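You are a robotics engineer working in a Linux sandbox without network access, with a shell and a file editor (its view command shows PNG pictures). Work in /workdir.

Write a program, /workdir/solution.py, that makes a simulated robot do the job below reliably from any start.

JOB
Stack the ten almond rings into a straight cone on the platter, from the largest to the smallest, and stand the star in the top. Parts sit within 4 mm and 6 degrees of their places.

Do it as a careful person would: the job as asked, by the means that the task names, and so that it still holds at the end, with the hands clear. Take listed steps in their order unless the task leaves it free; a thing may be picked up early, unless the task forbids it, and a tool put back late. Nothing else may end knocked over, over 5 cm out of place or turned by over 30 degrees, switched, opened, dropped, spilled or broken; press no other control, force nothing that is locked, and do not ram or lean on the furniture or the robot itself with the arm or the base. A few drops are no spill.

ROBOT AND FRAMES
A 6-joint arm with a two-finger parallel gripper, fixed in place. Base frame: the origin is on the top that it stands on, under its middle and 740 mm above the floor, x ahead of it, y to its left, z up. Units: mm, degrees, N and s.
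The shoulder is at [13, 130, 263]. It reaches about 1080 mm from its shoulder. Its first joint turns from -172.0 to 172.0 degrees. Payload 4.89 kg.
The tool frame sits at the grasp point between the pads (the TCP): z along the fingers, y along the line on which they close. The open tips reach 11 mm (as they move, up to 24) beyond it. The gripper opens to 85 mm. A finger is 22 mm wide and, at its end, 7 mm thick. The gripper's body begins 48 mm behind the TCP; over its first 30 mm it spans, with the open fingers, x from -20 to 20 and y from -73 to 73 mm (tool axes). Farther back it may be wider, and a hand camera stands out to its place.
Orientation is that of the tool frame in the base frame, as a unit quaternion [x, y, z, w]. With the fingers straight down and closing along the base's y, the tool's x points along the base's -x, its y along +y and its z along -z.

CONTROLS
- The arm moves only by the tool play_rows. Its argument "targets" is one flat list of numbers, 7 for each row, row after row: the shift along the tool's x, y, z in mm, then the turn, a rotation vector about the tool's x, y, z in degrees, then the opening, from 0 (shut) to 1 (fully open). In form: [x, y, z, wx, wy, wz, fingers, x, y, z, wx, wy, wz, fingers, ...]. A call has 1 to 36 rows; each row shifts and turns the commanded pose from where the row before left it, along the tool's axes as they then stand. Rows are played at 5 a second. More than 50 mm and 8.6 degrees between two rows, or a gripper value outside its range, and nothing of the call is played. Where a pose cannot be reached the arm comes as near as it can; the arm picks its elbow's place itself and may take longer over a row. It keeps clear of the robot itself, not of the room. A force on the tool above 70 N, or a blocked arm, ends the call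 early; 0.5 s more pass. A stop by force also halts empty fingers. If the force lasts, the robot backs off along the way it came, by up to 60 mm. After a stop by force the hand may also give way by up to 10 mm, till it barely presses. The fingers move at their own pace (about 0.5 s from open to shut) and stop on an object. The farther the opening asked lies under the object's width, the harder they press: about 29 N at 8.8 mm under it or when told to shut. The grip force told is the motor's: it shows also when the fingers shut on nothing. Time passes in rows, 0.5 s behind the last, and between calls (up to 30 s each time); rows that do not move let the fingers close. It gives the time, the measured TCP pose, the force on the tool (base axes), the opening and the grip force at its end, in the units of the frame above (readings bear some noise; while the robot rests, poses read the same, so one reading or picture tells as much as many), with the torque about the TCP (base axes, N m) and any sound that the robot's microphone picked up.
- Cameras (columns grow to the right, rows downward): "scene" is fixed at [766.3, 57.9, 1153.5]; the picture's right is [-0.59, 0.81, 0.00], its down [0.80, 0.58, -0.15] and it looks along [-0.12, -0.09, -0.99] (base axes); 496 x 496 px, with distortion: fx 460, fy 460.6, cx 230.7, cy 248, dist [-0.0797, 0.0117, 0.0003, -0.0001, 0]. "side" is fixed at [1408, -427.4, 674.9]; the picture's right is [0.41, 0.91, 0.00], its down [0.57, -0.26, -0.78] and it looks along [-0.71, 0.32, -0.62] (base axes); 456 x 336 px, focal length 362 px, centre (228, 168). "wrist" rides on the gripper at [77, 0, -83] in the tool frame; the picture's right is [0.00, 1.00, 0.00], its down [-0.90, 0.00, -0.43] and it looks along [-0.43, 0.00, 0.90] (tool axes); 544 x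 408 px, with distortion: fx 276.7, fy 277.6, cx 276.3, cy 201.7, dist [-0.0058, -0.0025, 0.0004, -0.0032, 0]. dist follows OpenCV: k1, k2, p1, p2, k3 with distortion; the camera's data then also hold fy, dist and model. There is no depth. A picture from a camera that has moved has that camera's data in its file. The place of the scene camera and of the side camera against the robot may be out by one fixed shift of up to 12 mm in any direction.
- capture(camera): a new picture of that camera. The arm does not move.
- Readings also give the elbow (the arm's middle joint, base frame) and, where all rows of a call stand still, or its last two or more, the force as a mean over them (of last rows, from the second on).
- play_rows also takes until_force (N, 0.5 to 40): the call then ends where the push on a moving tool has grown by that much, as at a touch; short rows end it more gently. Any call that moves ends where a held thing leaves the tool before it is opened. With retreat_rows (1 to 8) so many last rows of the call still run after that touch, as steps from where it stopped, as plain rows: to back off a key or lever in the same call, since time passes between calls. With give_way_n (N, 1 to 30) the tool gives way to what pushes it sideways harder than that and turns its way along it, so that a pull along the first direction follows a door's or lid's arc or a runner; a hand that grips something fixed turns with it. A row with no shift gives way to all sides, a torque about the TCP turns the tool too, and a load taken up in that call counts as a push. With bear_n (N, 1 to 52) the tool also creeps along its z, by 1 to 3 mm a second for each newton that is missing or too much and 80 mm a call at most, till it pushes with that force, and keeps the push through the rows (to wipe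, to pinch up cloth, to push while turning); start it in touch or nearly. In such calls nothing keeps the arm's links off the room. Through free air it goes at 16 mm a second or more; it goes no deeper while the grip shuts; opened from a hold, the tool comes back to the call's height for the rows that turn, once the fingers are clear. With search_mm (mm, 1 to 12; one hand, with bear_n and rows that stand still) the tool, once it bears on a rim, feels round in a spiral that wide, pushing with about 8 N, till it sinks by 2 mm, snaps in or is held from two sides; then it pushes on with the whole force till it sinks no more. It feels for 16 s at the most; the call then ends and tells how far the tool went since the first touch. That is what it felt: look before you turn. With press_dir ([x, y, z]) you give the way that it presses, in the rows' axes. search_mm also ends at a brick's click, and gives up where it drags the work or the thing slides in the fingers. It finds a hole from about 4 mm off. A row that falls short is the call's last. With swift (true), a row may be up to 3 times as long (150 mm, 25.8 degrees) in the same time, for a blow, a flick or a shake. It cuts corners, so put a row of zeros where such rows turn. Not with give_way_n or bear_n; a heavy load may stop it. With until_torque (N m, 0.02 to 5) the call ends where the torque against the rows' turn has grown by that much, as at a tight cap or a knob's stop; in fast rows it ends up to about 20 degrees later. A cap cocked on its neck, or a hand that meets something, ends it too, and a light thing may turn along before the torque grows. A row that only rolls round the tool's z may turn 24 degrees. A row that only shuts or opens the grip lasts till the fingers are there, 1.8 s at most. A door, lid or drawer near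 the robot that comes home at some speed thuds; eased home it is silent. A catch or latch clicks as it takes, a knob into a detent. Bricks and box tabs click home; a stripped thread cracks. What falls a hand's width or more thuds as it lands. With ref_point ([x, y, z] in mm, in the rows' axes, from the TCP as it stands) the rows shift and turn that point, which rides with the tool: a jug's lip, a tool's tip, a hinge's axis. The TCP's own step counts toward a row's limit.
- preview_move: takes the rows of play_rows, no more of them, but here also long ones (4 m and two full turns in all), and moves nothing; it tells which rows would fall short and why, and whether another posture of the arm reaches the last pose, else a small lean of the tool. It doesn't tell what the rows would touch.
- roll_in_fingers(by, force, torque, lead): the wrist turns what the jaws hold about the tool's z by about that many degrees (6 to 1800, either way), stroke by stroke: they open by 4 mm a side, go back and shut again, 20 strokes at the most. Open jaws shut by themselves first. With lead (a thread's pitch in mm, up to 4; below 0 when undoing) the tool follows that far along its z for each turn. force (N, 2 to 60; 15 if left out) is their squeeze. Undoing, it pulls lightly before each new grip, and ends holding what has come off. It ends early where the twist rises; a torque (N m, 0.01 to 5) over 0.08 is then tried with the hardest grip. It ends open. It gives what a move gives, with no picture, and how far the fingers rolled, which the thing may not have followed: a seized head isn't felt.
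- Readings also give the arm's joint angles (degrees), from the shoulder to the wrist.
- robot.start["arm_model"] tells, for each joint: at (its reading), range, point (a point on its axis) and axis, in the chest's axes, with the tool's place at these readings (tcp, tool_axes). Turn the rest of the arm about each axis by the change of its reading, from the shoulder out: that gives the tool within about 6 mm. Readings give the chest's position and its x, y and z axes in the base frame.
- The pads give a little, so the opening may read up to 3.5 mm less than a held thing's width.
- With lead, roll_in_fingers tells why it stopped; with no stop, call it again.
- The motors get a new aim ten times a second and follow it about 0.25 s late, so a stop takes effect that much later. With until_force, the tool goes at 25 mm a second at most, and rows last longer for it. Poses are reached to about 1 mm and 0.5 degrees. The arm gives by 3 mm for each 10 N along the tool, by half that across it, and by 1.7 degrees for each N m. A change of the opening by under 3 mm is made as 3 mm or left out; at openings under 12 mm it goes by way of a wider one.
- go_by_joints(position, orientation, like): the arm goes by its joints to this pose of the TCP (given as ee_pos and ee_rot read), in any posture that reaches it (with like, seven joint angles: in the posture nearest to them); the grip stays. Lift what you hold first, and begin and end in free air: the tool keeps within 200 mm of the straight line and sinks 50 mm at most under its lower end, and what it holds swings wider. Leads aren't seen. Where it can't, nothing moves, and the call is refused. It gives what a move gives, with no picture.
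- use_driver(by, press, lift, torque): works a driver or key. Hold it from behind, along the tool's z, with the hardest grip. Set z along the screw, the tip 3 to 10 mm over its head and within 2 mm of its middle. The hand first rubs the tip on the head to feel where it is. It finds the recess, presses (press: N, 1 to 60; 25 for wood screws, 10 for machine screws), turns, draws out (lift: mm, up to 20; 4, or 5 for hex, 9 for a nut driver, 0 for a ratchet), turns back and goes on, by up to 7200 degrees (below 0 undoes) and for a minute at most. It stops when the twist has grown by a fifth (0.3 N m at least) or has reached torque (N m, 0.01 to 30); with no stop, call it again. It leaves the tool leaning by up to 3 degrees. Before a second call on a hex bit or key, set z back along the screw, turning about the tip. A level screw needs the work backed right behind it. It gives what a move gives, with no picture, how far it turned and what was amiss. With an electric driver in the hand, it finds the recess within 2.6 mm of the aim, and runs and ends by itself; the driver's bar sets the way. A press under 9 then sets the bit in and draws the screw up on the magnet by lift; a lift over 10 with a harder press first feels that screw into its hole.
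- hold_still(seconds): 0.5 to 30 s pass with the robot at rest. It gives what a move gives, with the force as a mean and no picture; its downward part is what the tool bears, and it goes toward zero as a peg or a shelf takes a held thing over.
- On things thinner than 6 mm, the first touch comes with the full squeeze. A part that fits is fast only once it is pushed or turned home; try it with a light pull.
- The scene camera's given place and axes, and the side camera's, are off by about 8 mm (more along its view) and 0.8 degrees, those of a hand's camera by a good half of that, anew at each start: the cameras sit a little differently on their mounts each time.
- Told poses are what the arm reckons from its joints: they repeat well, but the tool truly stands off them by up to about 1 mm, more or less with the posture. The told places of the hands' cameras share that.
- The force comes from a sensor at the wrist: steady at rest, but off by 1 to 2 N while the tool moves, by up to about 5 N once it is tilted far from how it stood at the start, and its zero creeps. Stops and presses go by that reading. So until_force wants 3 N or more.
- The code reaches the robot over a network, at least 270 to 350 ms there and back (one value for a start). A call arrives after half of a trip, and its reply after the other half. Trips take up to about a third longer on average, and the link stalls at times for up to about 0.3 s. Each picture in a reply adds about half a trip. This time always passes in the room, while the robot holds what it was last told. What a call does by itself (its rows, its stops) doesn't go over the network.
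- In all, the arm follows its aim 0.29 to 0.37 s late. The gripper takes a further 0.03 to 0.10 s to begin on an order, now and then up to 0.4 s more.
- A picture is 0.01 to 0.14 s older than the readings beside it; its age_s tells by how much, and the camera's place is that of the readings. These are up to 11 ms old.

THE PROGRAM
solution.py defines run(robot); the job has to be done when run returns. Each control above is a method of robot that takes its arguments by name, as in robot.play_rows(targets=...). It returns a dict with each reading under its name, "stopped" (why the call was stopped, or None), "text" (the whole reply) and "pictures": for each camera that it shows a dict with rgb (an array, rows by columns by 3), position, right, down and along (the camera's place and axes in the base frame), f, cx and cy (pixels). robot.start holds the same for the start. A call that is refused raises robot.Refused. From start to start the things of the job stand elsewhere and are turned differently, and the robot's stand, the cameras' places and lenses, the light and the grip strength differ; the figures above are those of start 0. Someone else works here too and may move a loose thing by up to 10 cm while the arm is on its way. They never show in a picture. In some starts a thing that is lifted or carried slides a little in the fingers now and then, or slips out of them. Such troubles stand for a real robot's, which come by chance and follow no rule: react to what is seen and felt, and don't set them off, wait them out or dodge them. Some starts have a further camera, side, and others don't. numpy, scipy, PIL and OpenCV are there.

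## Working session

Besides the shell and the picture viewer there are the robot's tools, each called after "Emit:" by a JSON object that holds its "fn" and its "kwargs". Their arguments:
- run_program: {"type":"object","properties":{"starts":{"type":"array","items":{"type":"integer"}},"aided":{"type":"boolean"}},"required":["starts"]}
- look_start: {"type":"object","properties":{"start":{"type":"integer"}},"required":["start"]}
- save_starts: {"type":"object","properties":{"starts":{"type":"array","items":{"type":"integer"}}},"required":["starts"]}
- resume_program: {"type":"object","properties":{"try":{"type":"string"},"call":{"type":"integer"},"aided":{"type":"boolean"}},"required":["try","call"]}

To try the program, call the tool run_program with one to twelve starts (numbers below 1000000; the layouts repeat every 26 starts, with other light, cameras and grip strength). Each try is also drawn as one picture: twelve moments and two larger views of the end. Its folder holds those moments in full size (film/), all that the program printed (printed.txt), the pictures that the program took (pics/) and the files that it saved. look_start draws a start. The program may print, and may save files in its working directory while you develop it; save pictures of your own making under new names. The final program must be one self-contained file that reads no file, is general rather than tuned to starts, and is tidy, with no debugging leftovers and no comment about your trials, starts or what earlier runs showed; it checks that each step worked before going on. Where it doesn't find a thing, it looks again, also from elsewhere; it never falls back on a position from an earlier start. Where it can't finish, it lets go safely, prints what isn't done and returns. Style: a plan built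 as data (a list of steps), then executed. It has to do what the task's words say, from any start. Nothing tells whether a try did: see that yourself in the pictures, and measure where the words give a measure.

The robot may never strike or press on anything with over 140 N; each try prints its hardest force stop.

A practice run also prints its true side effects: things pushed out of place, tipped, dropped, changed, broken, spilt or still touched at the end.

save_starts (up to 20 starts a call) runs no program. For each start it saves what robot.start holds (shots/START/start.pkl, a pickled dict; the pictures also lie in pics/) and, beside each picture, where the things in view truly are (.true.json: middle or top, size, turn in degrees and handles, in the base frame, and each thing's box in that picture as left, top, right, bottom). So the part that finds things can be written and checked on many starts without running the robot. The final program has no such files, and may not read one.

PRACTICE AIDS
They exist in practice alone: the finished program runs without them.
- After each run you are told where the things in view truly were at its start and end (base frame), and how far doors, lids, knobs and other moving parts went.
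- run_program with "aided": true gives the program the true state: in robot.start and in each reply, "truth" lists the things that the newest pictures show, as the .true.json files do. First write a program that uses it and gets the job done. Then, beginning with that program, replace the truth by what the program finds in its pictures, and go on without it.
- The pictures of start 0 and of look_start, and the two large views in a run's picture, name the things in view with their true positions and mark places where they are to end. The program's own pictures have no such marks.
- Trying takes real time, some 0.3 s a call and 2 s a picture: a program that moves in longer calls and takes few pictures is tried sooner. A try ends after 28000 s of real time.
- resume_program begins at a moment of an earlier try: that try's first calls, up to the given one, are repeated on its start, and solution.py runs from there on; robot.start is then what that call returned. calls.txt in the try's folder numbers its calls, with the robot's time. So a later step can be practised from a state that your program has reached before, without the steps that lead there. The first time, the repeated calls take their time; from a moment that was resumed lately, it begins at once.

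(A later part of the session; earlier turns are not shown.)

```bash
cd /workdir/w; ls -la . parts; cat build.sh; cat harness.py; cat parts/00_head.py parts/10_view.py
```

```text
.:
total 3312
drwxr-xr-x 3 agent agent    4096 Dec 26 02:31 .
drwxr-xr-x 8 agent agent    4096 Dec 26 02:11 ..
-rw-r--r-- 1 agent agent    1512 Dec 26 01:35 base.py
-rwxr-xr-x 1 agent agent     212 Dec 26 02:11 build.sh
-rw-r--r-- 1 agent agent    5719 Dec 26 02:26 dev.py
-rw-r--r-- 1 agent agent    1484 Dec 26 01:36 ex1.py
-rw-r--r-- 1 agent agent    2515 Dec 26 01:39 ex2.py
-rw-r--r-- 1 agent agent    1538 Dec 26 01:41 ex3.py
-rw-r--r-- 1 agent agent    3160 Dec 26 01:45 ex4.py
-rw-r--r-- 1 agent agent    1883 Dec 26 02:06 ex5.py
-rw-r--r-- 1 agent agent     523 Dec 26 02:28 ex6.py
-rw-r--r-- 1 agent agent    1493 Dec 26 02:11 harness.py
-rw-r--r-- 1 agent agent     919 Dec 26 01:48 kin.py
-rw-r--r-- 1 agent agent    1631 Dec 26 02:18 ksim.py
-rw-r--r-- 1 agent agent 2047093 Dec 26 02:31 m1.png
-rw-r--r-- 1 agent agent 1208640 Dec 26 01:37 m2.png
-rw-r--r-- 1 agent agent    1407 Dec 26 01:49 mont.py
drwxr-xr-x 2 agent agent    4096 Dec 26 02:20 parts
-rw-r--r-- 1 agent agent    1036 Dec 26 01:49 probe.py
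-rw-r--r-- 1 agent agent     924 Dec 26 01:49 probe2.py
-rw-r--r-- 1 agent agent    1335 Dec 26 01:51 t1.py
-rw-r--r-- 1 agent agent     795 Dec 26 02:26 t10.py
-rw-r--r-- 1 agent agent    1350 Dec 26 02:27 t11.py
-rw-r--r-- 1 agent agent    1232 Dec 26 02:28 t12.py
-rw-r--r-- 1 agent agent     793 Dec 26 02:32 t13.py
-rw-r--r-- 1 agent agent    1140 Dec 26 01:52 t2.py
-rw-r--r-- 1 agent agent    2662 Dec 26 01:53 t3.py
-rw-r--r-- 1 agent agent    1260 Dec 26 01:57 t4.py
-rw-r--r-- 1 agent agent     552 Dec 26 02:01 t5.py
-rw-r--r-- 1 agent agent     812 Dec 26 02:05 t6.py
-rw-r--r-- 1 agent agent     758 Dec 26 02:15 t7.py
-rw-r--r-- 1 agent agent    1193 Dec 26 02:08 t8.py
-rw-r--r-- 1 agent agent     645 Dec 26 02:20 t9.py

parts:
total 76
drwxr-xr-x 2 agent agent  4096 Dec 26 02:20 .
drwxr-xr-x 3 agent agent  4096 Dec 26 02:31 ..
-rw-r--r-- 1 agent agent  3673 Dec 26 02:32 00_head.py
-rw-r--r-- 1 agent agent  7633 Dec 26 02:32 10_view.py
-rw-r--r-- 1 agent agent 12306 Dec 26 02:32 20_find.py
-rw-r--r-- 1 agent agent  7055 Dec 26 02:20 30_room.py
-rw-r--r-- 1 agent agent  6752 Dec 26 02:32 40_arm.py
-rw-r--r-- 1 agent agent  2957 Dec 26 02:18 50_grasp.py
-rw-r--r-- 1 agent agent 17172 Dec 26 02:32 60_job.py
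#!/bin/bash
cd /workdir
if [ "$1" = final ]; then cat w/parts/*.py | grep -v '# DBG$' > solution.py; else cat w/parts/*.py w/harness.py $1 > solution.py; fi
python3 -m py_compile solution.py && wc -l solution.py

import pickle as _pickle, traceback as _tb, time as _time
LOG = {'calls': [], 'dbg': []}
def _fmt(a):
    if isinstance(a, Fit): return '<%s s%.2f v%.2f>' % (_fmt(a.pose), a.support, a.seen)
    if isinstance(a, Pose): return '%s t%.1f' % (_fmt(a.p), angle_between(a.R[:, 2], UP))
    if isinstance(a, (np.ndarray, list)) and len(a) and not isinstance(a[0], str) and 'topper' not in list(map(str, a)): return '[' + ' '.join('%.1f' % x if abs(x) >= 1 else '%.2f' % x for x in a) + ']'
    return str(a)
def dbg(*a):
    LOG['dbg'].append((len(LOG['calls']), ' '.join(_fmt(x) for x in a), [tuple(x) if isinstance(x, Pose) else (tuple(x.pose) if isinstance(x, Fit) and x.pose else None) for x in a]))
_print = print
def print(*a):
    dbg('PRINT', *a); _print(len(LOG['calls']), *a)
class _Spy:
    def __init__(s, robot): s._r = robot; s.start = robot.start; s.Refused = robot.Refused
    def __getattr__(s, name):
        def call(**k):
            r = getattr(s._r, name)(**k)
            LOG['calls'].append((name, k, {x: y for x, y in r.items() if x != 'pictures'}))
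            return r
        return call
_run = run
def run(robot):
    LOG['start'] = {x: y for x, y in robot.start.items() if x != 'pictures'}
    try:
        (globals().get('dev_run') or _run)(_Spy(robot))
    except Exception:
        print(_tb.format_exc()[-900:])
    finally:
        _pickle.dump(LOG, open('log.pkl', 'wb'))
        open('dbg.txt', 'w').write('\n'.join('%d %s' % d[:2] for d in LOG['dbg']) + '\n')
"""Stack ten almond rings into a cone on the platter and stand the star in its top.

The fixed cameras give a rough map.  The hand camera, calibrated on the platter's red band,
measures each part just before it is gripped, in the fingers, and after it is set down.
Lengths are in mm, angles in degrees, and places in the robot's base frame.
"""
import itertools
from collections import namedtuple
from contextlib import suppress

import cv2
import numpy as np
from scipy.ndimage import gaussian_filter1d
from scipy.optimize import least_squares
from scipy.spatial.transform import Rotation

# The parts.
DIAMETERS = list(range(142, 51, -10))
WALL, RING_HEIGHT = 15.0, 13.0
RING_REST = 10.5
PLATTER_RADIUS, PLATTER_FLOOR, PLATTER_RIM = 95.0, 8.0, 15.0
BAND_RADIUS, BAND_HEIGHT = 89.3, 12.4
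CARD_WIDTH, CARD_HEIGHT = 420.0, 265.0
CARD_FRONT, CARD_TOP = -96.0, 55.0
PEG_RADIUS, PEG_LENGTH = 9.5, 12.0
COLLAR_RADIUS, COLLAR_MIDDLE, COLLAR_TOP = 17.0, 16.0, 20.0
STAR_MIDDLE, STAR_RADIUS, STAR_NOTCH, STAR_THICKNESS = 44.0, 22.0, 9.5, 6.0
TOPPER = "topper"

# The robot.
SHOULDER, POLE = np.array([60.0, 0.0, 263.0]), np.array([-210.0, 15.0])
UPPER_ARM, FOREARM, WRIST_LINK, WRIST_OFFSET, TOOL_LENGTH = 425.0, 392.0, 100.0, 134.0, 242.1
CAMERA, SIGHT_SLANT = np.array([77.0, 0.0, -83.0]), 16.0
FULL_OPENING, FINGER_WIDTH = 85.0, 22.0
OWN_MARGIN, ARM_MARGIN, TRAVEL_MARGIN = 32.0, 25.0, 15.0

# The way of working.
TABLE_PLACES = ((500, 0), (550, -50), (550, 50), (850, 0))
CLOSE_SIGHTS = ((130, 240, 15), (70, 330, 35), (20, 420, 0), (-20, 220, 10), (-70, 300, 35), (-130, 280, 5))
RING_SLACK, TOPPER_SLACK = (6, 6, 2, 2, 2, 0), (4, 4, 4, 6, 6, 6)
SURE = (0.6, 0.45)
SQUEEZE = (9.5, 16.5)
ATTEMPTS = 6

UP = np.array([0.0, 0.0, 1.0])

Pose = namedtuple("Pose", "p R")


class Trouble(Exception):
    """A step did not go as it should."""


# ---------------------------------------------------------------- geometry

def unit(v):
    return v / np.linalg.norm(v, axis=-1, keepdims=True)


def turn(axis, degrees):
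    return Rotation.from_rotvec(np.radians(degrees) * np.asarray(axis, float)).as_matrix()


def heading(degrees):
    a = np.radians(degrees)
    return np.stack([np.cos(a), np.sin(a), np.zeros_like(a)], -1)


def bearing(v):
    return float(np.degrees(np.arctan2(v[1], v[0])))


def angle_between(a, b):
    return float(np.degrees(np.arctan2(np.linalg.norm(np.cross(a, b)), a @ b)))


def swing(a, b):
    """The shortest turn that takes direction a to direction b."""
    axis = np.cross(a, b)
    size = np.linalg.norm(axis)
    return np.eye(3) if size < 1e-9 else turn(axis / size, angle_between(a, b))


def apart(a, b):
    """Horizontal distance."""
    return float(np.hypot(a[0] - b[0], a[1] - b[1]))


def at_height(p, z):
    return np.array([p[0], p[1], z], float)


def compose(a, b):
    return Pose(a.p + a.R @ b.p, a.R @ b.R)


def inverse(a):
    return Pose(-a.R.T @ a.p, a.R.T)


def shifted(pose, by):
    return Pose(pose.p + by, pose.R)


def raised(pose, by):
    return shifted(pose, by * UP)


def nudged(pose, by):
    """The pose shifted by by[:3] and turned by the rotation vector by[3:] (base axes)."""
    return Pose(pose.p + by[:3], turn(by[3:], 1) @ pose.R)


def hand_axes(yaw, pitch=0.0):
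    """Fingers down with the camera behind them as seen along yaw; pitch leans them towards it."""
    return turn(UP, yaw) @ np.diag([-1.0, 1.0, -1.0]) @ turn([0, 1, 0], pitch)


def tip_reach(opening):
    """How far the fingertips stand beyond the TCP at this opening."""
    return np.sqrt(57.15 ** 2 - (opening / 2 - 5.7) ** 2) - 33.0


def box_corners(xs, ys, zs):
    return np.array(list(itertools.product(xs, ys, zs)), float)


# ---------------------------------------------------------------- pictures

class View:
    """A picture, its camera, and colour ratios that do not change with light and shade."""

    def __init__(self, picture):
        self.lens = picture
        self.rgb = cv2.GaussianBlur(np.asarray(picture["rgb"], np.float32), (0, 0), 0.7)
        logs = np.log(self.rgb + 6.0)
        self.warm = logs[..., 0] - logs[..., 2]
        self.red = logs[..., 0] - logs[..., 1]
        self.light = logs.mean(-1)
        damped = np.log(self.rgb + 0.35 * np.percentile(self.rgb[..., 0], 80))
        self.crust = damped[..., 0] - damped[..., 2]
        axes = np.array([picture["right"], picture["down"], picture["along"]], float).T
        self.told = Pose(np.array(picture["position"], float), Rotation.from_matrix(axes).as_matrix())
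        self.pose = self.told
        self.hand = None
        self.clear = np.ones(self.warm.shape, np.float32)

    def correct(self, fix):
        """Apply the hand camera's mounting error: a shift and a turn in its own axes."""
        self.pose = compose(self.told, Pose(fix[:3], turn(fix[3:], 1)))

    def mask_hand(self, hand, opening):
        """Leave out the part of a hand camera's picture that the fingers fill."""
        self.hand = hand
        half, tip = opening / 2, tip_reach(opening)
        for side in (-1, 1):
            pad = box_corners((-12, 12), (side * (half - 1.5), side * (half + 9)), (tip + 1.5, tip - 40))
            back = box_corners((-12, 12), (side * (half + 17),), (tip - 18, tip - 40))
            knuckle = box_corners((-19, 19), (side * (half - 1.5), side * (half + 26)), (tip - 38,))
            root = box_corners((-21, 21), (0, side * 76), (-66,))
            for part in (np.vstack([pad, back]), np.vstack([knuckle, root])):
                pixels = self.project(hand.p + part @ hand.R.T)
                cv2.fillConvexPoly(self.clear, cv2.convexHull(np.round(pixels).astype(np.int32)), 0.0)

    def project(self, points):
        local = (points - self.pose.p) @ self.pose.R
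        depth = np.maximum(local[..., 2], 1e-3)
        x, y = np.clip(local[..., 0] / depth, -3, 3), np.clip(local[..., 1] / depth, -3, 3)
        k1, k2, p1, p2, k3 = self.lens.get("dist", np.zeros(5))
        r2 = np.minimum(x * x + y * y, 2.0)
        radial = 1 + r2 * (k1 + r2 * (k2 + r2 * k3))
        u = x * radial + 2 * p1 * x * y + p2 * (r2 + 2 * x * x)
        v = y * radial + 2 * p2 * x * y + p1 * (r2 + 2 * y * y)
        f = self.lens["f"]
        return np.stack([f * u + self.lens["cx"], self.lens.get("fy", f) * v + self.lens["cy"]], -1)

    def on_plane(self, pixels, z):
        """Where the rays through these pixels meet the level plane at height z."""
        f = self.lens["f"]
        matrix = np.array([[f, 0, self.lens["cx"]], [0, self.lens.get("fy", f), self.lens["cy"]], [0, 0, 1]])
        pixels = np.asarray(pixels, float).reshape(-1, 1, 2)
        flat = cv2.undistortPoints(pixels, matrix, np.array(self.lens.get("dist", np.zeros(5)), float))[:, 0]
        rays = np.column_stack([flat, np.ones(len(flat))]) @ self.pose.R.T
        return self.pose.p + rays * ((z - self.pose.p[2]) / np.minimum(rays[:, 2], -1e-3))[:, None]

    def sample(self, image, pixels):
        grid = np.ascontiguousarray(pixels.reshape((-1, 1, 2) if pixels.ndim == 2 else pixels.shape), np.float32)
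        values = cv2.remap(image, grid, None, cv2.INTER_LINEAR, borderMode=cv2.BORDER_CONSTANT)
        return values.reshape(pixels.shape[:-1] + image.shape[2:])

    def sees(self, pixels):
        return self.sample(self.clear, pixels) > 0.99

    def pixels_per_mm(self, point):
        return self.lens["f"] / max((point - self.pose.p) @ self.pose.R[:, 2], 1.0)


class Plan:
    """A picture redrawn as seen from straight above, on a square grid at height z."""

    def __init__(self, view, middle, reach, z, step):
        ticks = np.arange(-reach, reach + step / 2, step)
        x, y = np.meshgrid(middle[0] + ticks, middle[1] + ticks)
        self.points = np.stack([x, y, np.full_like(x, z)], -1)
        self.view, self.step = view, step
        self.pixels = view.project(self.points)
        self.seen = view.sees(self.pixels).astype(np.float32)

    def circle_means(self, image, radius, width, sectors):
        """For each cell, the image's mean on each sector of a circle round it (NaN if unseen)."""
        size = int((radius + width) / self.step) + 2
        x, y = np.meshgrid(*[np.arange(-size, size + 1) * self.step] * 2)
        band = np.clip((width / 2 - abs(np.hypot(x, y) - radius)) / self.step + 0.5, 0, 1)
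        sector = np.floor(np.arctan2(y, x) / (2 * np.pi) * sectors) % sectors
        values = self.view.sample(image, self.pixels) * self.seen
        means = []
        for k in range(sectors):
            kernel = (band * (sector == k)).astype(np.float32)
            kernel /= kernel.sum()
            total, share = (cv2.filter2D(m, -1, kernel, borderType=cv2.BORDER_CONSTANT) for m in (values, self.seen))
            means.append(np.where(share > 0.6, total / np.maximum(share, 0.6), np.nan))
        return np.array(means)

    def peaks(self, score, least, spacing):
        """The score's local maxima above least, as (score, place), best first."""
        score = score.astype(np.float32)
        size = 2 * int(spacing / self.step) + 1
        top = (score >= cv2.dilate(score, np.ones((size, size), np.uint8))) & (score > least)
        return sorted(zip(score[top].tolist(), self.points[top]), key=lambda peak: -peak[0])


Trace = namedtuple("Trace", "view index pixels normals tried")


def trace(view, image, points, along, inward, reach, least, ridge=0.0):
    """Look across a model's outline, up to reach mm, for a rise of the image towards its inside.

    With ridge (a width in mm) it looks for a bright line instead.
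    """
    pixels = view.project(points)
    tangents = view.project(points + 0.5 * along) - pixels
    normals = unit(tangents[:, ::-1] * [1, -1] + 1e-9)
    normals *= np.sign(((view.project(points + 0.5 * inward) - pixels) * normals).sum(1))[:, None]
    scale = view.pixels_per_mm(points.mean(0))
    span = max(reach * scale, 1.5)
    blur = max(ridge * scale / 3, 0.8)
    steps = np.arange(-span - 3 * blur, span + 3 * blur + 0.25, 0.5)
    lines = pixels[:, None] + steps[:, None] * normals[:, None]
    profile = view.sample(image, lines)
    if ridge:
        response = (gaussian_filter1d(profile, 2 * blur, mode="nearest")
                    - gaussian_filter1d(profile, 5 * blur, mode="nearest"))
    else:
        response = gaussian_filter1d(profile, 2 * blur, order=1, mode="nearest") * 7 * blur
    best = np.argmax(response * (abs(steps) <= span) * (1 - 0.4 * (steps / span) ** 2), 1).clip(1, len(steps) - 2)
    rows = np.arange(len(points))
    before, peak, after = (response[rows, best + k] for k in (-1, 0, 1))
    offset = steps[best] + 0.25 * ((before - after) / np.minimum(before - 2 * peak + after, -1e-6)).clip(-2, 2)
    tried = view.sees(lines)[:, abs(steps) <= span + 1].all(1)
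    found = np.flatnonzero(tried & (peak > least) & (abs(offset) < span))
    return Trace(view, found, (pixels + offset[:, None] * normals)[found], normals[found], int(tried.sum()))


def misses(found, points):
    """By how many pixels the model's points miss the traced outline."""
    return ((found.view.project(points[found.index]) - found.pixels) * found.normals).sum(1)


def softened(errors, scale=0.7):
    """Residuals whose squares make a Cauchy loss, so that stray edges count for little."""
    return np.sign(errors) * scale * np.sqrt(np.log1p((errors / scale) ** 2))
```

```bash
cd /workdir/w; cat parts/20_find.py parts/30_room.py
```

```text
# ---------------------------------------------------------------- finding the parts

Fit = namedtuple("Fit", "pose support seen")

ROUND = heading(np.arange(0, 360, 4.0))
ROUND_ALONG = np.cross(UP, ROUND)


def fit_outline(views, outline, guess, slack, reaches):
    """Move a pose till a model's outline lies on the edges in the views.

    outline(view, pose) gives groups of (image, points, along, inward, least, ridge) in the
    model's axes.  slack tells how far the pose may be off the guess, in each of the six ways.
    The support is the share of the visible outline that lies on an edge in the end.
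    """
    slack = np.asarray(slack, float)
    free = slack > 0
    change = np.zeros(6)

    def pose_at(values):
        change[free] = values
        return nudged(guess, change)

    def errors(pose):
        return np.concatenate([misses(found, pose.p + points @ pose.R.T) for found, points in traces] + [[]])

    values, pose, traces = change[free], guess, []
    for reach in reaches:
        traces = [(trace(view, image, pose.p + points @ pose.R.T, along @ pose.R.T, inward @ pose.R.T,
                         reach, least, ridge), points)
                  for view in views for image, points, along, inward, least, ridge in outline(view, pose)
                  if len(points)]
        if sum(len(found.index) for found, _ in traces) < 12:
            return Fit(guess, 0.0, 0.0)
        scale = max(0.7, 0.25 * reach)
        values = least_squares(lambda v: np.concatenate([softened(errors(pose_at(v)), scale), v / slack[free]]),
                               values, max_nfev=12).x
        pose = pose_at(values)
    tried = sum(found.tried for found, _ in traces)
    return Fit(pose, float((abs(errors(pose)) < 1.3).sum() / tried), tried / sum(len(points) for _, points in traces))


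def sector_score(contrast, enough, least_seen):
    """Mean of the sectors' contrasts, each capped at enough, as a share of that."""
    seen = np.isfinite(contrast)
    total = np.clip(np.nan_to_num(contrast), -enough, enough).sum(0) / enough
    return total / np.maximum(seen.sum(0), least_seen * len(contrast))


def band_outline(view, _pose=None):
    return [(view.red, BAND_RADIUS * ROUND + BAND_HEIGHT * UP, ROUND_ALONG, -ROUND, 0.04, 5.0)]


def find_platter(view, middle, reach):
    """The platter's pose by its red band with white inside it, or None."""
    plan = Plan(view, middle, reach + PLATTER_RADIUS + 20, BAND_HEIGHT, 3.0)
    band, inside, outside = (plan.circle_means(view.red, BAND_RADIUS + k, 6, 12) for k in (0, -10, 11))
    for _, place in plan.peaks(sector_score(band - np.maximum(inside, outside), 0.12, 0.6), 0.5, 40)[:3]:
        guess = Pose(at_height(place, 0), np.eye(3))
        fit = fit_outline([view], band_outline, guess, (20, 20, 0, 0, 0, 0), (8, 5, 4))
        if fit.support > 0.6:
            return fit.pose
    return None


def calibrate(views, platter):
    """The hand camera's mounting error, the platter's pose, and each view's misfit in pixels."""
    (_, band, along, inward, least, ridge), = band_outline(views[0])
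    slack = np.array([8, 8, 8, 1, 1, 1, 50, 50, 1])

    def errors(values):
        for view in views:
            view.correct(values[:6])
        return [misses(found, platter.p + values[6:] + band) for found in traces]

    values = np.zeros(9)
    for reach in (22, 14, 8, 4, 3):
        traces = [trace(view, view.red, platter.p + values[6:] + band, along, inward, reach, least, ridge)
                  for view in views]
        values = least_squares(lambda v: np.concatenate([softened(np.concatenate(errors(v)), reach / 4), v / slack]),
                               values).x
        errors(values)
    misfits = [np.median(abs(e)) if len(e) > 0.6 * max(found.tried, 30) else np.inf
               for e, found in zip(errors(values), traces)]
    return values[:6], shifted(platter, values[6:]), np.array(misfits)


def card_border():
    """Points round the instruction card's leaning face, the border's direction and the way in."""
    corners = np.array([[-0.5, CARD_FRONT, 0], [0.5, CARD_FRONT, 0], [0.5, CARD_TOP, 1], [-0.5, CARD_TOP, 1]])
    corners *= [CARD_WIDTH, 1, CARD_HEIGHT]
    sides = np.roll(corners, -1, 0) - corners
    shares = np.linspace(0.06, 0.94, 10)
    points = (corners[:, None] + shares[:, None] * sides[:, None]).reshape(-1, 3)
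    return points, np.repeat(unit(sides), 10, 0), np.repeat(unit(np.roll(sides, -1, 0)), 10, 0)


def find_card(views, platter):
    """The pose of the white card that stands near the platter and faces it, or None."""
    points, along, inward = card_border()
    paper = {view: cv2.morphologyEx(view.light - 2 * view.warm, cv2.MORPH_CLOSE, np.ones((7, 7))) for view in views}
    guesses = []
    for yaw in np.arange(0, 360, 5.0):
        axes = turn(UP, yaw)
        middles = platter.p + box_corners(np.arange(-195, 196, 15), np.arange(150, 420, 15), (0,)) @ axes.T
        total, count = 0.0, 0.0
        for view in views:
            inner, outer = (view.project(middles[:, None] + (points + k * inward)[::2] @ axes.T) for k in (14, -14))
            seen = view.sees(inner) & view.sees(outer)
            contrast = view.sample(paper[view], inner) - view.sample(paper[view], outer)
            total, count = total + (np.clip(contrast / 0.4, -1, 1) * seen).sum(1), count + seen.sum(1)
        score = total / np.maximum(count, 8 * len(views))
        guesses.append((score.max(), Pose(middles[score.argmax()], axes)))
    fits = [fit_outline(views, lambda view, _: [(paper[view], points, along, inward, 0.15, 0)], guess,
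                        (20, 20, 0, 0, 0, 5), (22, 14, 8, 6))
            for _, guess in sorted(guesses, key=lambda guess: -guess[0])[:4]]
    best = max(fits, key=lambda fit: fit.support)
    return best.pose if best.support > 0.4 else None


def ring_outline(diameter, hole_only=False):
    """A ring's outer and inner silhouette, which depend on where it is seen from."""
    tube = (diameter - WALL) / 2 * ROUND - 1.3 * UP

    def outline(view, pose):
        sight = pose.R.T @ (view.pose.p - pose.p) - tube
        out = unit(sight[:, 2:] * ROUND - (sight * ROUND).sum(1)[:, None] * UP) * np.sign(sight[:, 2:])
        hole = (view.crust, tube - 8.0 * out, ROUND_ALONG, out, 0.075, 0)
        rim = (view.crust, tube + (6.9 + 2.6 * out[:, 2:] ** 2) * out, ROUND_ALONG, -out, 0.075, 0)
        return [hole] if hole_only else [hole, rim]
    return outline


def squashed(outline, hand, share):
    """The outline of a soft part that the fingers have shortened by a share along their closing line."""
    def in_grip(view, pose):
        grip = compose(inverse(pose), hand)
        closing = grip.R[:, 1]
        return [(image, points - share * np.outer((points - grip.p) @ closing, closing), *rest)
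                for image, points, *rest in outline(view, pose)]
    return in_grip


def ring_candidates(view, middle, reach, diameters, z, least=0.45):
    """Places where a ring's colour forms a circle, as (score, diameter, place), best first."""
    plan = Plan(view, middle, reach + max(diameters) / 2 + 20, z, 2.5)
    sizes = {diameter + k for diameter in diameters for k in (-30, 0, 30)}
    means = {size: plan.circle_means(view.warm, (size - WALL) / 2, 6, 8) for size in sizes}
    found = []
    for diameter in diameters:
        contrast = means[diameter] - np.maximum(means[diameter - 30], means[diameter + 30])
        found += [(score, diameter, place) for score, place in plan.peaks(sector_score(contrast, 0.4, 0.7), least, 15)
                  if apart(place, middle) < reach]
    return sorted(found, key=lambda candidate: -candidate[0])


def topper_parts():
    """The topper as convex parts (corner lists) with their colours; its z runs from peg to star."""
    circle = heading(np.arange(0, 360, 10.0))
    parts = [("red", np.vstack([circle * radius + low * UP, circle * radius + high * UP]))
             for radius, low, high in ((PEG_RADIUS, 0, PEG_LENGTH), (COLLAR_RADIUS, PEG_LENGTH, COLLAR_TOP))]
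    rim = heading(90 + 36.0 * np.arange(10))[:, [0, 2, 1]] * np.tile([STAR_RADIUS, STAR_NOTCH], 5)[:, None]
    half = np.array([0, STAR_THICKNESS / 2, 0])
    for k in range(0, 10, 2):
        kite = np.array([rim[k - 1], rim[k], rim[k + 1], -0.2 * rim[k]]) + STAR_MIDDLE * UP
        parts.append(("gold", np.vstack([kite + half, kite - half])))
    return parts


def topper_outline(view, pose):
    """The topper's silhouette: the edges of each part's hull that no other part covers."""
    parts = topper_parts()
    pixels = [view.project(pose.p + corners @ pose.R.T).astype(np.float32) for _, corners in parts]
    hulls = [cv2.convexHull(flat, returnPoints=False).ravel() for flat in pixels]
    groups = {"red": [], "gold": []}
    for k, (colour, corners) in enumerate(parts):
        for a, b in zip(corners[hulls[k]], corners[np.roll(hulls[k], -1)]):
            count = max(1, int(np.linalg.norm(b - a) / 2))
            groups[colour] += [(k, *(a + (b - a) * (i + 0.5) / count), *unit(b - a), *unit(corners.mean(0) - (a + b) / 2))
                               for i in range(count)]
    outline = []
    for colour, image, least in (("red", view.red, 0.15), ("gold", view.warm - view.red, 0.2)):
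        rows = np.array(groups[colour])
        flat = view.project(pose.p + rows[:, 1:4] @ pose.R.T)
        open_air = np.ones(len(rows), bool)
        for k, hull in enumerate(hulls):
            corners = pixels[k][hull]
            edges = unit(np.roll(corners, -1, 0) - corners + 1e-6)
            offsets = flat[:, None] - corners
            depth = (edges[:, 0] * offsets[..., 1] - edges[:, 1] * offsets[..., 0]).min(1)
            open_air &= (rows[:, 0] == k) | (depth < -1.0)
        rows = rows[open_air]
        outline.append((image, rows[:, 1:4], rows[:, 4:7], rows[:, 7:], least, 0))
    return outline


def topper_blobs(view):
    """The pixel middles (red, gold or None) of solid red patches, the largest first."""
    usable = (view.clear > 0) & (view.rgb[..., 0] > 35)
    yellow = view.warm - view.red
    red = usable & (view.red - yellow > 0.33) & (view.red > np.median(view.red) + 0.22)
    gold = usable & (yellow > np.median(yellow) + 0.55)
    count, labels, stats, middles = cv2.connectedComponentsWithStats(red.astype(np.uint8))
    blobs = []
    for k in range(1, count):
        scale = view.pixels_per_mm(view.on_plane(middles[k], PEG_LENGTH)[0])
        width, area = stats[k, 2:4].max() / scale, stats[k, 4] / scale ** 2
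        if not (100 < area < 4000 and width < 85 and area > 0.15 * width ** 2):
            continue
        rows, columns = np.nonzero(gold)
        near = np.hypot(columns - middles[k][0], rows - middles[k][1]) < 60 * scale
        star = np.array([columns[near].mean(), rows[near].mean()]) if near.sum() > 25 * scale ** 2 else None
        blobs.append((area, middles[k], star))
    return [blob[1:] for blob in sorted(blobs, key=lambda blob: -blob[0])]


def crossing(views, pixels):
    """The point nearest to the rays through one pixel of each view."""
    rays = [unit(view.on_plane(pixel, 0)[0] - view.pose.p) for view, pixel in zip(views, pixels)]
    across = [np.eye(3) - np.outer(ray, ray) for ray in rays]
    return np.linalg.solve(sum(across), sum(a @ view.pose.p for a, view in zip(across, views)))


def fit_topper(views, near):
    """The topper's pose, standing or lying, from two or more close views of it."""
    sightings = []
    for view in views:
        blobs = topper_blobs(view)
        if blobs:
            sightings.append((view, *min(blobs, key=lambda blob: np.linalg.norm(blob[0] - view.project(near)))))
    if len(sightings) < 2:
        return Fit(None, 0.0, 0.0)
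    seen_by, reds, golds = zip(*sightings)
    collar = crossing(seen_by, reds)
    axes = [UP]
    if all(gold is not None for gold in golds):
        axes.append(unit(crossing(seen_by, golds) - collar))
    fits = []
    for axis, roll in itertools.product(axes, range(0, 180, 30)):
        guess = Pose(collar - (PEG_LENGTH + 2) * axis, swing(UP, axis) @ turn(UP, roll))
        fits.append(fit_outline(views, topper_outline, guess, (8, 8, 8, 25, 25, 25), (8, 5, 3)))
    best = max(fits, key=lambda fit: fit.support)
    return fit_outline(views, topper_outline, best.pose, (8, 8, 8, 25, 25, 25), (3, 2, 1.5))


# ---------------------------------------------------------------- what the arm can reach and must keep off

def string(a, b, count, radius):
    """Spheres (x, y, z, radius) in a row from a to b."""
    points = np.linspace(a, b, count, axis=-2)
    return np.concatenate([points, np.full(points.shape[:-1] + (1,), radius)], -1)


def hand_spheres(opening):
    """The fingers, the gripper's body and the camera as spheres in the tool's axes."""
    half, tip = opening / 2, tip_reach(opening)
    parts = [string([0, 0, -TOOL_LENGTH - 10], [0, 0, -100], 6, 44), string(CAMERA + [0, 0, -6], [45, 0, -105], 3, 31)]
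    for side in (-1, 1):
        parts += [string([x, side * y, tip], [x, side * y, tip - 18], 4, 0)
                  for x in (-FINGER_WIDTH / 2, 0, FINGER_WIDTH / 2) for y in (half, half + 7.5)]
        parts += [string([0, side * (half + 8), tip - 30], [0, side * (half + 12), tip - 52], 3, 14),
                  string([0, side * (half + 12), tip - 62], [0, side * 36, -78], 3, 22)]
    return np.vstack(parts)


def part_spheres(part):
    """A ring (named by its diameter) or the topper as spheres in its own axes."""
    if part == TOPPER:
        return np.array([[0, 0, PEG_RADIUS, PEG_RADIUS], [0, 0, COLLAR_RADIUS, COLLAR_RADIUS],
                         [0, 0, STAR_MIDDLE, STAR_RADIUS]])
    return np.insert((part - WALL) / 2 * ROUND[::5], 3, WALL / 2, axis=1)


def placed(spheres, pose):
    """The spheres moved to a pose, or to each of a stack of poses."""
    middles = pose.p[..., None, :] + spheres[:, :3] @ np.swapaxes(pose.R, -1, -2)
    return np.concatenate([middles, np.broadcast_to(spheres[:, 3:], middles.shape[:-1] + (1,))], -1)


def stacked_poses(poses):
    return Pose(np.array([pose.p for pose in poses]), np.array([pose.R for pose in poses]))


def arm_postures(poses):
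    """For a stack of tool poses: whether the joints allow it, the last joint's angle, and the arm as spheres."""
    def dot(a, b):
        return (a * b).sum(-1)

    along = poses.R[..., 2]
    wrist = poses.p - TOOL_LENGTH * along
    reach = wrist - SHOULDER
    radius = np.hypot(reach[:, 0], reach[:, 1])
    swivel = np.degrees(np.arctan2(reach[:, 1], reach[:, 0]) - np.arcsin(np.minimum(WRIST_OFFSET / radius, 1)))
    out, side = heading(swivel), heading(swivel + 90)
    link = unit(np.cross(along, side) + 1e-9)
    knuckle = wrist - WRIST_LINK * link - WRIST_OFFSET * side
    ahead, above = dot(knuckle - SHOULDER, out), knuckle[:, 2] - SHOULDER[2]
    bend = np.arccos(np.clip((ahead ** 2 + above ** 2 - UPPER_ARM ** 2 - FOREARM ** 2) / (2 * UPPER_ARM * FOREARM), -1, 1))
    lean = np.arctan2(ahead, above) - np.arctan2(FOREARM * np.sin(bend), UPPER_ARM + FOREARM * np.cos(bend))
    elbow = SHOULDER + UPPER_ARM * (np.sin(lean)[:, None] * out + np.cos(lean)[:, None] * UP)
    lean, bend = np.degrees(lean), np.degrees(bend)
    flex = lean + bend - np.degrees(np.arctan2(-link[:, 2], dot(link, out)))
    roll = np.degrees(np.arctan2(dot(np.cross(poses.R[..., 0], link), along), -dot(link, poses.R[..., 0])))
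    upper = np.concatenate([string(SHOULDER + 138 * side, elbow + 138 * side, 22, 50),
                            string(SHOULDER + 0 * side, SHOULDER + 138 * side, 3, 66),
                            string(SHOULDER + 0 * side, SHOULDER * [1, 1, 0] + 0 * side, 5, 72)], 1)
    lower = np.concatenate([string(elbow + 138 * side, elbow, 5, 60), string(elbow, knuckle, 16, 42),
                            string(knuckle - 15 * side, knuckle + 134 * side, 4, 46),
                            string(wrist - (WRIST_LINK + 15) * link, wrist, 4, 46)], 1)
    allowed = ((radius > WRIST_OFFSET + 15) & (12 < bend) & (bend < 156) & (-55 < flex) & (flex < 260)
               & (abs(dot(along, side)) < 0.9) & (abs(roll) < 168)
               & (np.linalg.norm(upper[..., :2] - POLE, axis=-1).min(1) > 108))
    return allowed, roll, upper, lower


def box_distance(*outside):
    """Distance to a box, from how far a point is beyond its faces along each of its axes."""
    outside = np.array(outside)
    return np.linalg.norm(np.maximum(outside, 0), axis=0) + np.minimum(outside.max(0), 0)


def part_distance(part, points):
    """Distance to a ring or the topper from points given in its own axes."""
    x, y, z = np.moveaxis(points, -1, 0)
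    radius = np.hypot(x, y)
    if part != TOPPER:
        return box_distance(abs(radius - (part - WALL) / 2) - WALL / 2, abs(z) - RING_HEIGHT / 2)
    off_star = abs(y) - STAR_THICKNESS / 2
    return np.min([box_distance(radius - PEG_RADIUS, np.maximum(-z, z - COLLAR_TOP)),
                   box_distance(radius - COLLAR_RADIUS, np.maximum(PEG_LENGTH - z, z - COLLAR_TOP)),
                   box_distance(abs(x) - 0.6 * STAR_RADIUS, off_star, abs(z - STAR_MIDDLE) - STAR_RADIUS),
                   box_distance(abs(x) - STAR_RADIUS, off_star, abs(z - STAR_MIDDLE - 4) - 5)], 0)


def seat_height(part):
    """The height of a ring's middle, or of the topper's foot, in the finished cone."""
    if part == TOPPER:
        return PLATTER_FLOOR + RING_HEIGHT * len(DIAMETERS) - PEG_LENGTH
    return PLATTER_FLOOR + RING_HEIGHT * (DIAMETERS.index(part) + 0.5)


class Room:
    """Where the things on the table were last seen."""

    def __init__(self):
        self.platter = self.card = None
        self.parts = {}
        self.floor = CARD_HEIGHT

    def distance(self, points):
        """Distance from each point to the nearest thing on the table."""
        found = [np.full(points.shape[:-1], np.inf)]
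        if self.platter:
            radius = np.linalg.norm((points - self.platter.p)[..., :2], axis=-1)
            found.append(box_distance(abs(radius - PLATTER_RADIUS + 4.5) - 4.5, points[..., 2] - PLATTER_RIM))
        if self.card:
            x, y, z = np.moveaxis((points - self.card.p) @ self.card.R, -1, 0)
            slope = np.array([CARD_TOP - CARD_FRONT, CARD_HEIGHT])
            length, (run, rise) = np.linalg.norm(slope), unit(slope)
            up_card, off_card = (y - CARD_FRONT) * run + z * rise, (y - CARD_FRONT) * rise - z * run
            found.append(box_distance(abs(x) - CARD_WIDTH / 2, up_card - length, abs(off_card - 1) - 2))
        found += [part_distance(part, (points - pose.p) @ pose.R) for part, pose in self.parts.items()]
        return np.min(found, 0)

    def clearances(self, poses, spheres, floor):
        """For a stack of tool poses: the room left round the hand's spheres and round the arm (-inf out of reach)."""
        def room_round(balls, lowest):
            return (np.minimum(self.distance(balls[..., :3]), balls[..., 2] - lowest) - balls[..., 3]).min(1)

        allowed, _, upper, lower = arm_postures(poses)
        hand = placed(spheres, poses)
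        bulk = hand[:, spheres[:, 3] > 0, None]
        own = np.linalg.norm(bulk[..., :3] - upper[:, None, :, :3], axis=-1) - bulk[..., 3] - upper[:, None, :, 3]
        arm = room_round(np.concatenate([upper[:, :22], lower], 1), 0)
        return room_round(hand, floor), np.where(allowed & (own.min((1, 2)) > OWN_MARGIN), arm, -np.inf)
```

```bash
cd /workdir/w; cat parts/40_arm.py parts/50_grasp.py
```

```text
# ---------------------------------------------------------------- moving

def between(a, b, step, turn_step=7.5):
    """Evenly spaced poses from a (left out) to b."""
    spin = Rotation.from_matrix(b.R @ a.R.T).as_rotvec(degrees=True)
    count = int(np.ceil(max(np.linalg.norm(b.p - a.p) / step, np.linalg.norm(spin) / turn_step, 1e-6)))
    return [Pose(a.p + (b.p - a.p) * k / count, turn(spin, k / count) @ a.R) for k in range(1, count + 1)]


def sweep(a, b, step, curved, long_way):
    """Poses from a to b, straight or round the first joint, turning about the vertical either way round."""
    quaternion = Rotation.from_matrix(b.R @ a.R.T).as_quat()
    twist = (np.degrees(2 * np.arctan2(quaternion[2], quaternion[3])) + 180) % 360 - 180
    twist -= 360 * np.copysign(long_way, twist)
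    rest = Rotation.from_matrix(turn(UP, -twist) @ b.R @ a.R.T).as_rotvec(degrees=True)
    arc = bearing(b.p - SHOULDER) - bearing(a.p - SHOULDER) if curved else 0.0
    start, end = a.p - SHOULDER, turn(UP, -arc) @ (b.p - SHOULDER)
    length = np.hypot(np.linalg.norm(end - start), np.radians(arc) * max(apart(a.p, SHOULDER), apart(b.p, SHOULDER)))
    count = int(np.ceil(max(length / step, np.hypot(twist, np.linalg.norm(rest)) / 7.5, 1e-6)))
    return [Pose(SHOULDER + turn(UP, arc * t) @ (start + (end - start) * t), turn(UP, twist * t) @ turn(rest, t) @ a.R)
            for t in np.arange(1, count + 1) / count]


def routes(start, goal, step):
    """Ways from start to goal, the lowest and shortest first."""
    lowest = max(start.p[2], goal.p[2])
    for height in [None, lowest] + [z for z in (130, 200, 280, 370, 460) if z > lowest + 20]:
        a, b = (pose if height is None else Pose(at_height(pose.p, height), pose.R) for pose in (start, goal))
        for long_way, curved in itertools.product((False, True), repeat=2):
            yield between(start, a, step) + sweep(a, b, step, curved, long_way) + between(b, goal, step)


class Arm:
    """The robot's arm, gripper and hand camera."""

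    def __init__(self, robot, room):
        self.robot, self.room = robot, room
        self.reading = robot.start
        self.asked = min(float(robot.start["opening"]), FULL_OPENING)
        self.load = np.zeros((0, 4))
        self.mount = np.zeros(6)

    @property
    def pose(self):
        return Pose(np.array(self.reading["ee_pos"], float), Rotation.from_quat(self.reading["ee_rot"]).as_matrix())

    def picture(self):
        view = View(self.robot.capture(camera="wrist")["pictures"]["wrist"])
        view.correct(self.mount)
        view.mask_hand(self.pose, self.reading["opening"])
        return view

    def play(self, poses, **options):
        """Follow the poses, one a row; tell why the robot stopped early, if it did."""
        for first in range(0, len(poses), 36):
            rows, last = [], self.pose
            for pose in poses[first:first + 36]:
                change = compose(inverse(last), pose)
                rows += [*change.p, *Rotation.from_matrix(change.R).as_rotvec(degrees=True), self.asked / FULL_OPENING]
                last = pose
            self.reading = self.robot.play_rows(targets=[float(value) for value in rows], **options)
            if self.reading["stopped"]:
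                return self.reading["stopped"]
            if np.linalg.norm(self.pose.p - last.p) > 10:
                return "the arm fell short"
        return None

    def follow(self, poses):
        stopped = self.play(poses)
        if stopped:
            raise Trouble(stopped)

    def slide(self, goal, step=20.0):
        """A short straight move."""
        self.follow(between(self.pose, goal, step))

    def lower(self, goal):
        """Creep down to the goal or onto what is in the way; tell how far above the goal that is."""
        touch = np.inf
        for _ in range(4):
            stopped = self.play(between(self.pose, goal, 2.0), until_force=3.0)
            dbg("low", self.pose.p - goal.p, self.reading["force"], stopped and stopped[-40:])  # DBG
            if stopped and "force" not in stopped:
                raise Trouble(stopped)
            short = self.pose.p[2] - goal.p[2]
            if not stopped or short < 5 or touch - short < 1.5:
                break
            touch = short
            self.slide(raised(self.pose, 4))
        return short

    def open_to(self, width):
        self.asked = float(np.clip(width, 0, FULL_OPENING))
        self.play([self.pose])

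    def room_at(self, poses):
        """By how much the hand and the arm keep their margins for free travel at each pose."""
        spheres = np.vstack([hand_spheres(self.asked), self.load])
        hand, arm = self.room.clearances(stacked_poses(poses), spheres, self.room.floor)
        return np.array([hand - TRAVEL_MARGIN, arm - ARM_MARGIN])

    def route_to(self, goal):
        """A free way to the goal, or None.  Where an end of it is tight, the way may be as tight near that end."""
        for route in routes(self.pose, goal, 32.0 if len(self.load) else 45.0):
            poses = [self.pose] + route
            stack, room = stacked_poses(poses), self.room_at(poses)
            least = np.zeros_like(room)
            for end in (0, -1):
                near = np.linalg.norm(stack.p - stack.p[end], axis=1) < np.array([[70], [250]])
                least = np.minimum(least, np.where(near, room[:, [end]] - 0.5, 0))
            if (room >= least).all() and abs(np.diff(arm_postures(stack)[1])).max() < 60:
                return route
        return None

    def travel(self, goals, tight=False):
        """Go to the first of the goals that a free way leads to, and tell which it is."""
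        room = self.room_at(goals).min(0)
        for index in np.flatnonzero(np.isfinite(room) if tight else room >= 0)[:8]:
            route = self.route_to(goals[index])
            if route:
                self.follow(route)
                return index
        raise Trouble("no free way for the arm")

    def look(self, target, distance, slant=15.0, yaw=None):
        """Take a picture of the target from about this distance, slant off the vertical, and direction."""
        if yaw is None:
            yaw = bearing(self.pose.R[:, 1]) - 90
        options = sorted(itertools.product(range(-180, 180, 20), range(-15, 46, 15), (0, 50, 100)),
                         key=lambda o: abs(o[0]) + 4 * abs(o[1]) + 1.5 * o[2])
        goals = []
        for more_yaw, more_slant, farther in options:
            axes = hand_axes(yaw + more_yaw, SIGHT_SLANT - slant - more_slant)
            sight = turn([0, 1, 0], -SIGHT_SLANT) @ UP
            goals.append(Pose(target - axes @ (CAMERA + (distance + farther) * sight), axes))
        self.travel(goals)
        return self.picture()

# ---------------------------------------------------------------- ways to hold the parts

Grasp = namedtuple("Grasp", "hand width opening cost")


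def pads_on(spot, axes, width, inset, behind):
    """The hand's pose that puts the pads on a spot, inset from their lower side and behind their tips."""
    on_pad = [-np.sign(axes[2, 0]) * (FINGER_WIDTH / 2 - inset), 0, tip_reach(width) - behind]
    return Pose(spot - axes @ on_pad, axes)


def pads_down_to(spot, axes, width, depth):
    """As pads_on, with the fingers' lowest corner at this depth below the spot."""
    sine, cosine = abs(axes[2, 0]), abs(axes[2, 2])
    inset = min(FINGER_WIDTH / 2, depth / max(2 * sine, 1e-6))
    return pads_on(spot, axes, width, inset, (depth - inset * sine) / cosine)


def ring_grasps(diameter):
    """Holds on a ring's wall, or across a small ring, in the ring's axes; leaning ones reach farther."""
    sides = [-1, 1] * (diameter >= 72) + [0] * (diameter <= 72)
    grasps = []
    for yaw, lean, way, side in itertools.product(range(0, 360, 15), (0, 10, 20, 28, 35, 42), (-1, 1), sides):
        axes = hand_axes(yaw, way * lean)
        width = WALL if side else diameter
        hand = pads_down_to(side * (diameter - WALL) / 2 * axes[:, 1], axes, width, 4.2)
        if lean or way > 0:
            grasps.append(Grasp(hand, width, width + 12, 0.25 * lean + abs(side) * (2 + 15 * lean / diameter)))
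    return grasps


def topper_grasp(hand, radius, cost):
    """A list of this hold on the topper's collar or peg, empty if the shut fingers would meet the rest of it."""
    fingers = placed(hand_spheres(2 * radius + 3), hand)
    free = (part_distance(TOPPER, fingers[:, :3]) - fingers[:, 3]).min() > 1
    return [Grasp(hand, 2 * radius, 2 * radius + 20, cost)] * int(free)


def collar_grasps(pose):
    """Holds on the collar from the star's side, which leave the peg free to go into the cone."""
    grasps = []
    for yaw, lean in itertools.product(range(0, 360, 10), range(-80, 81, 10)):
        axes = hand_axes(yaw, lean)
        cost = (lean ** 2 + angle_between(pose.R @ axes[:, 2], -UP) ** 2) / 200 + 2 * abs(axes[0, 1]) * (abs(lean) < 30)
        hand = pads_on(COLLAR_MIDDLE * UP, axes, 2 * COLLAR_RADIUS, max(6.5, 11 - abs(lean) / 5), 3.5 + abs(lean) / 50)
        grasps += topper_grasp(hand, COLLAR_RADIUS, cost)
    return grasps


def fetching_grasps(pose):
    """Holds from above on a lying topper's collar or peg, good for moving it but not for seating it."""
    grasps = []
    spots = ((COLLAR_MIDDLE, COLLAR_RADIUS, 0), (PEG_LENGTH / 3, PEG_RADIUS, 5))
    for (height, radius, cost), yaw, lean in itertools.product(spots, (-6, 0, 6, 174, 180, 186), range(-60, 61, 3)):
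        axes = hand_axes(bearing(pose.R[:, 2]) + yaw, lean)
        hand = compose(inverse(pose), pads_down_to(pose.p + height * pose.R[:, 2], axes, 2 * radius, 4.0))
        grasps += topper_grasp(hand, radius, cost + abs(lean) / 10)
    return grasps
```

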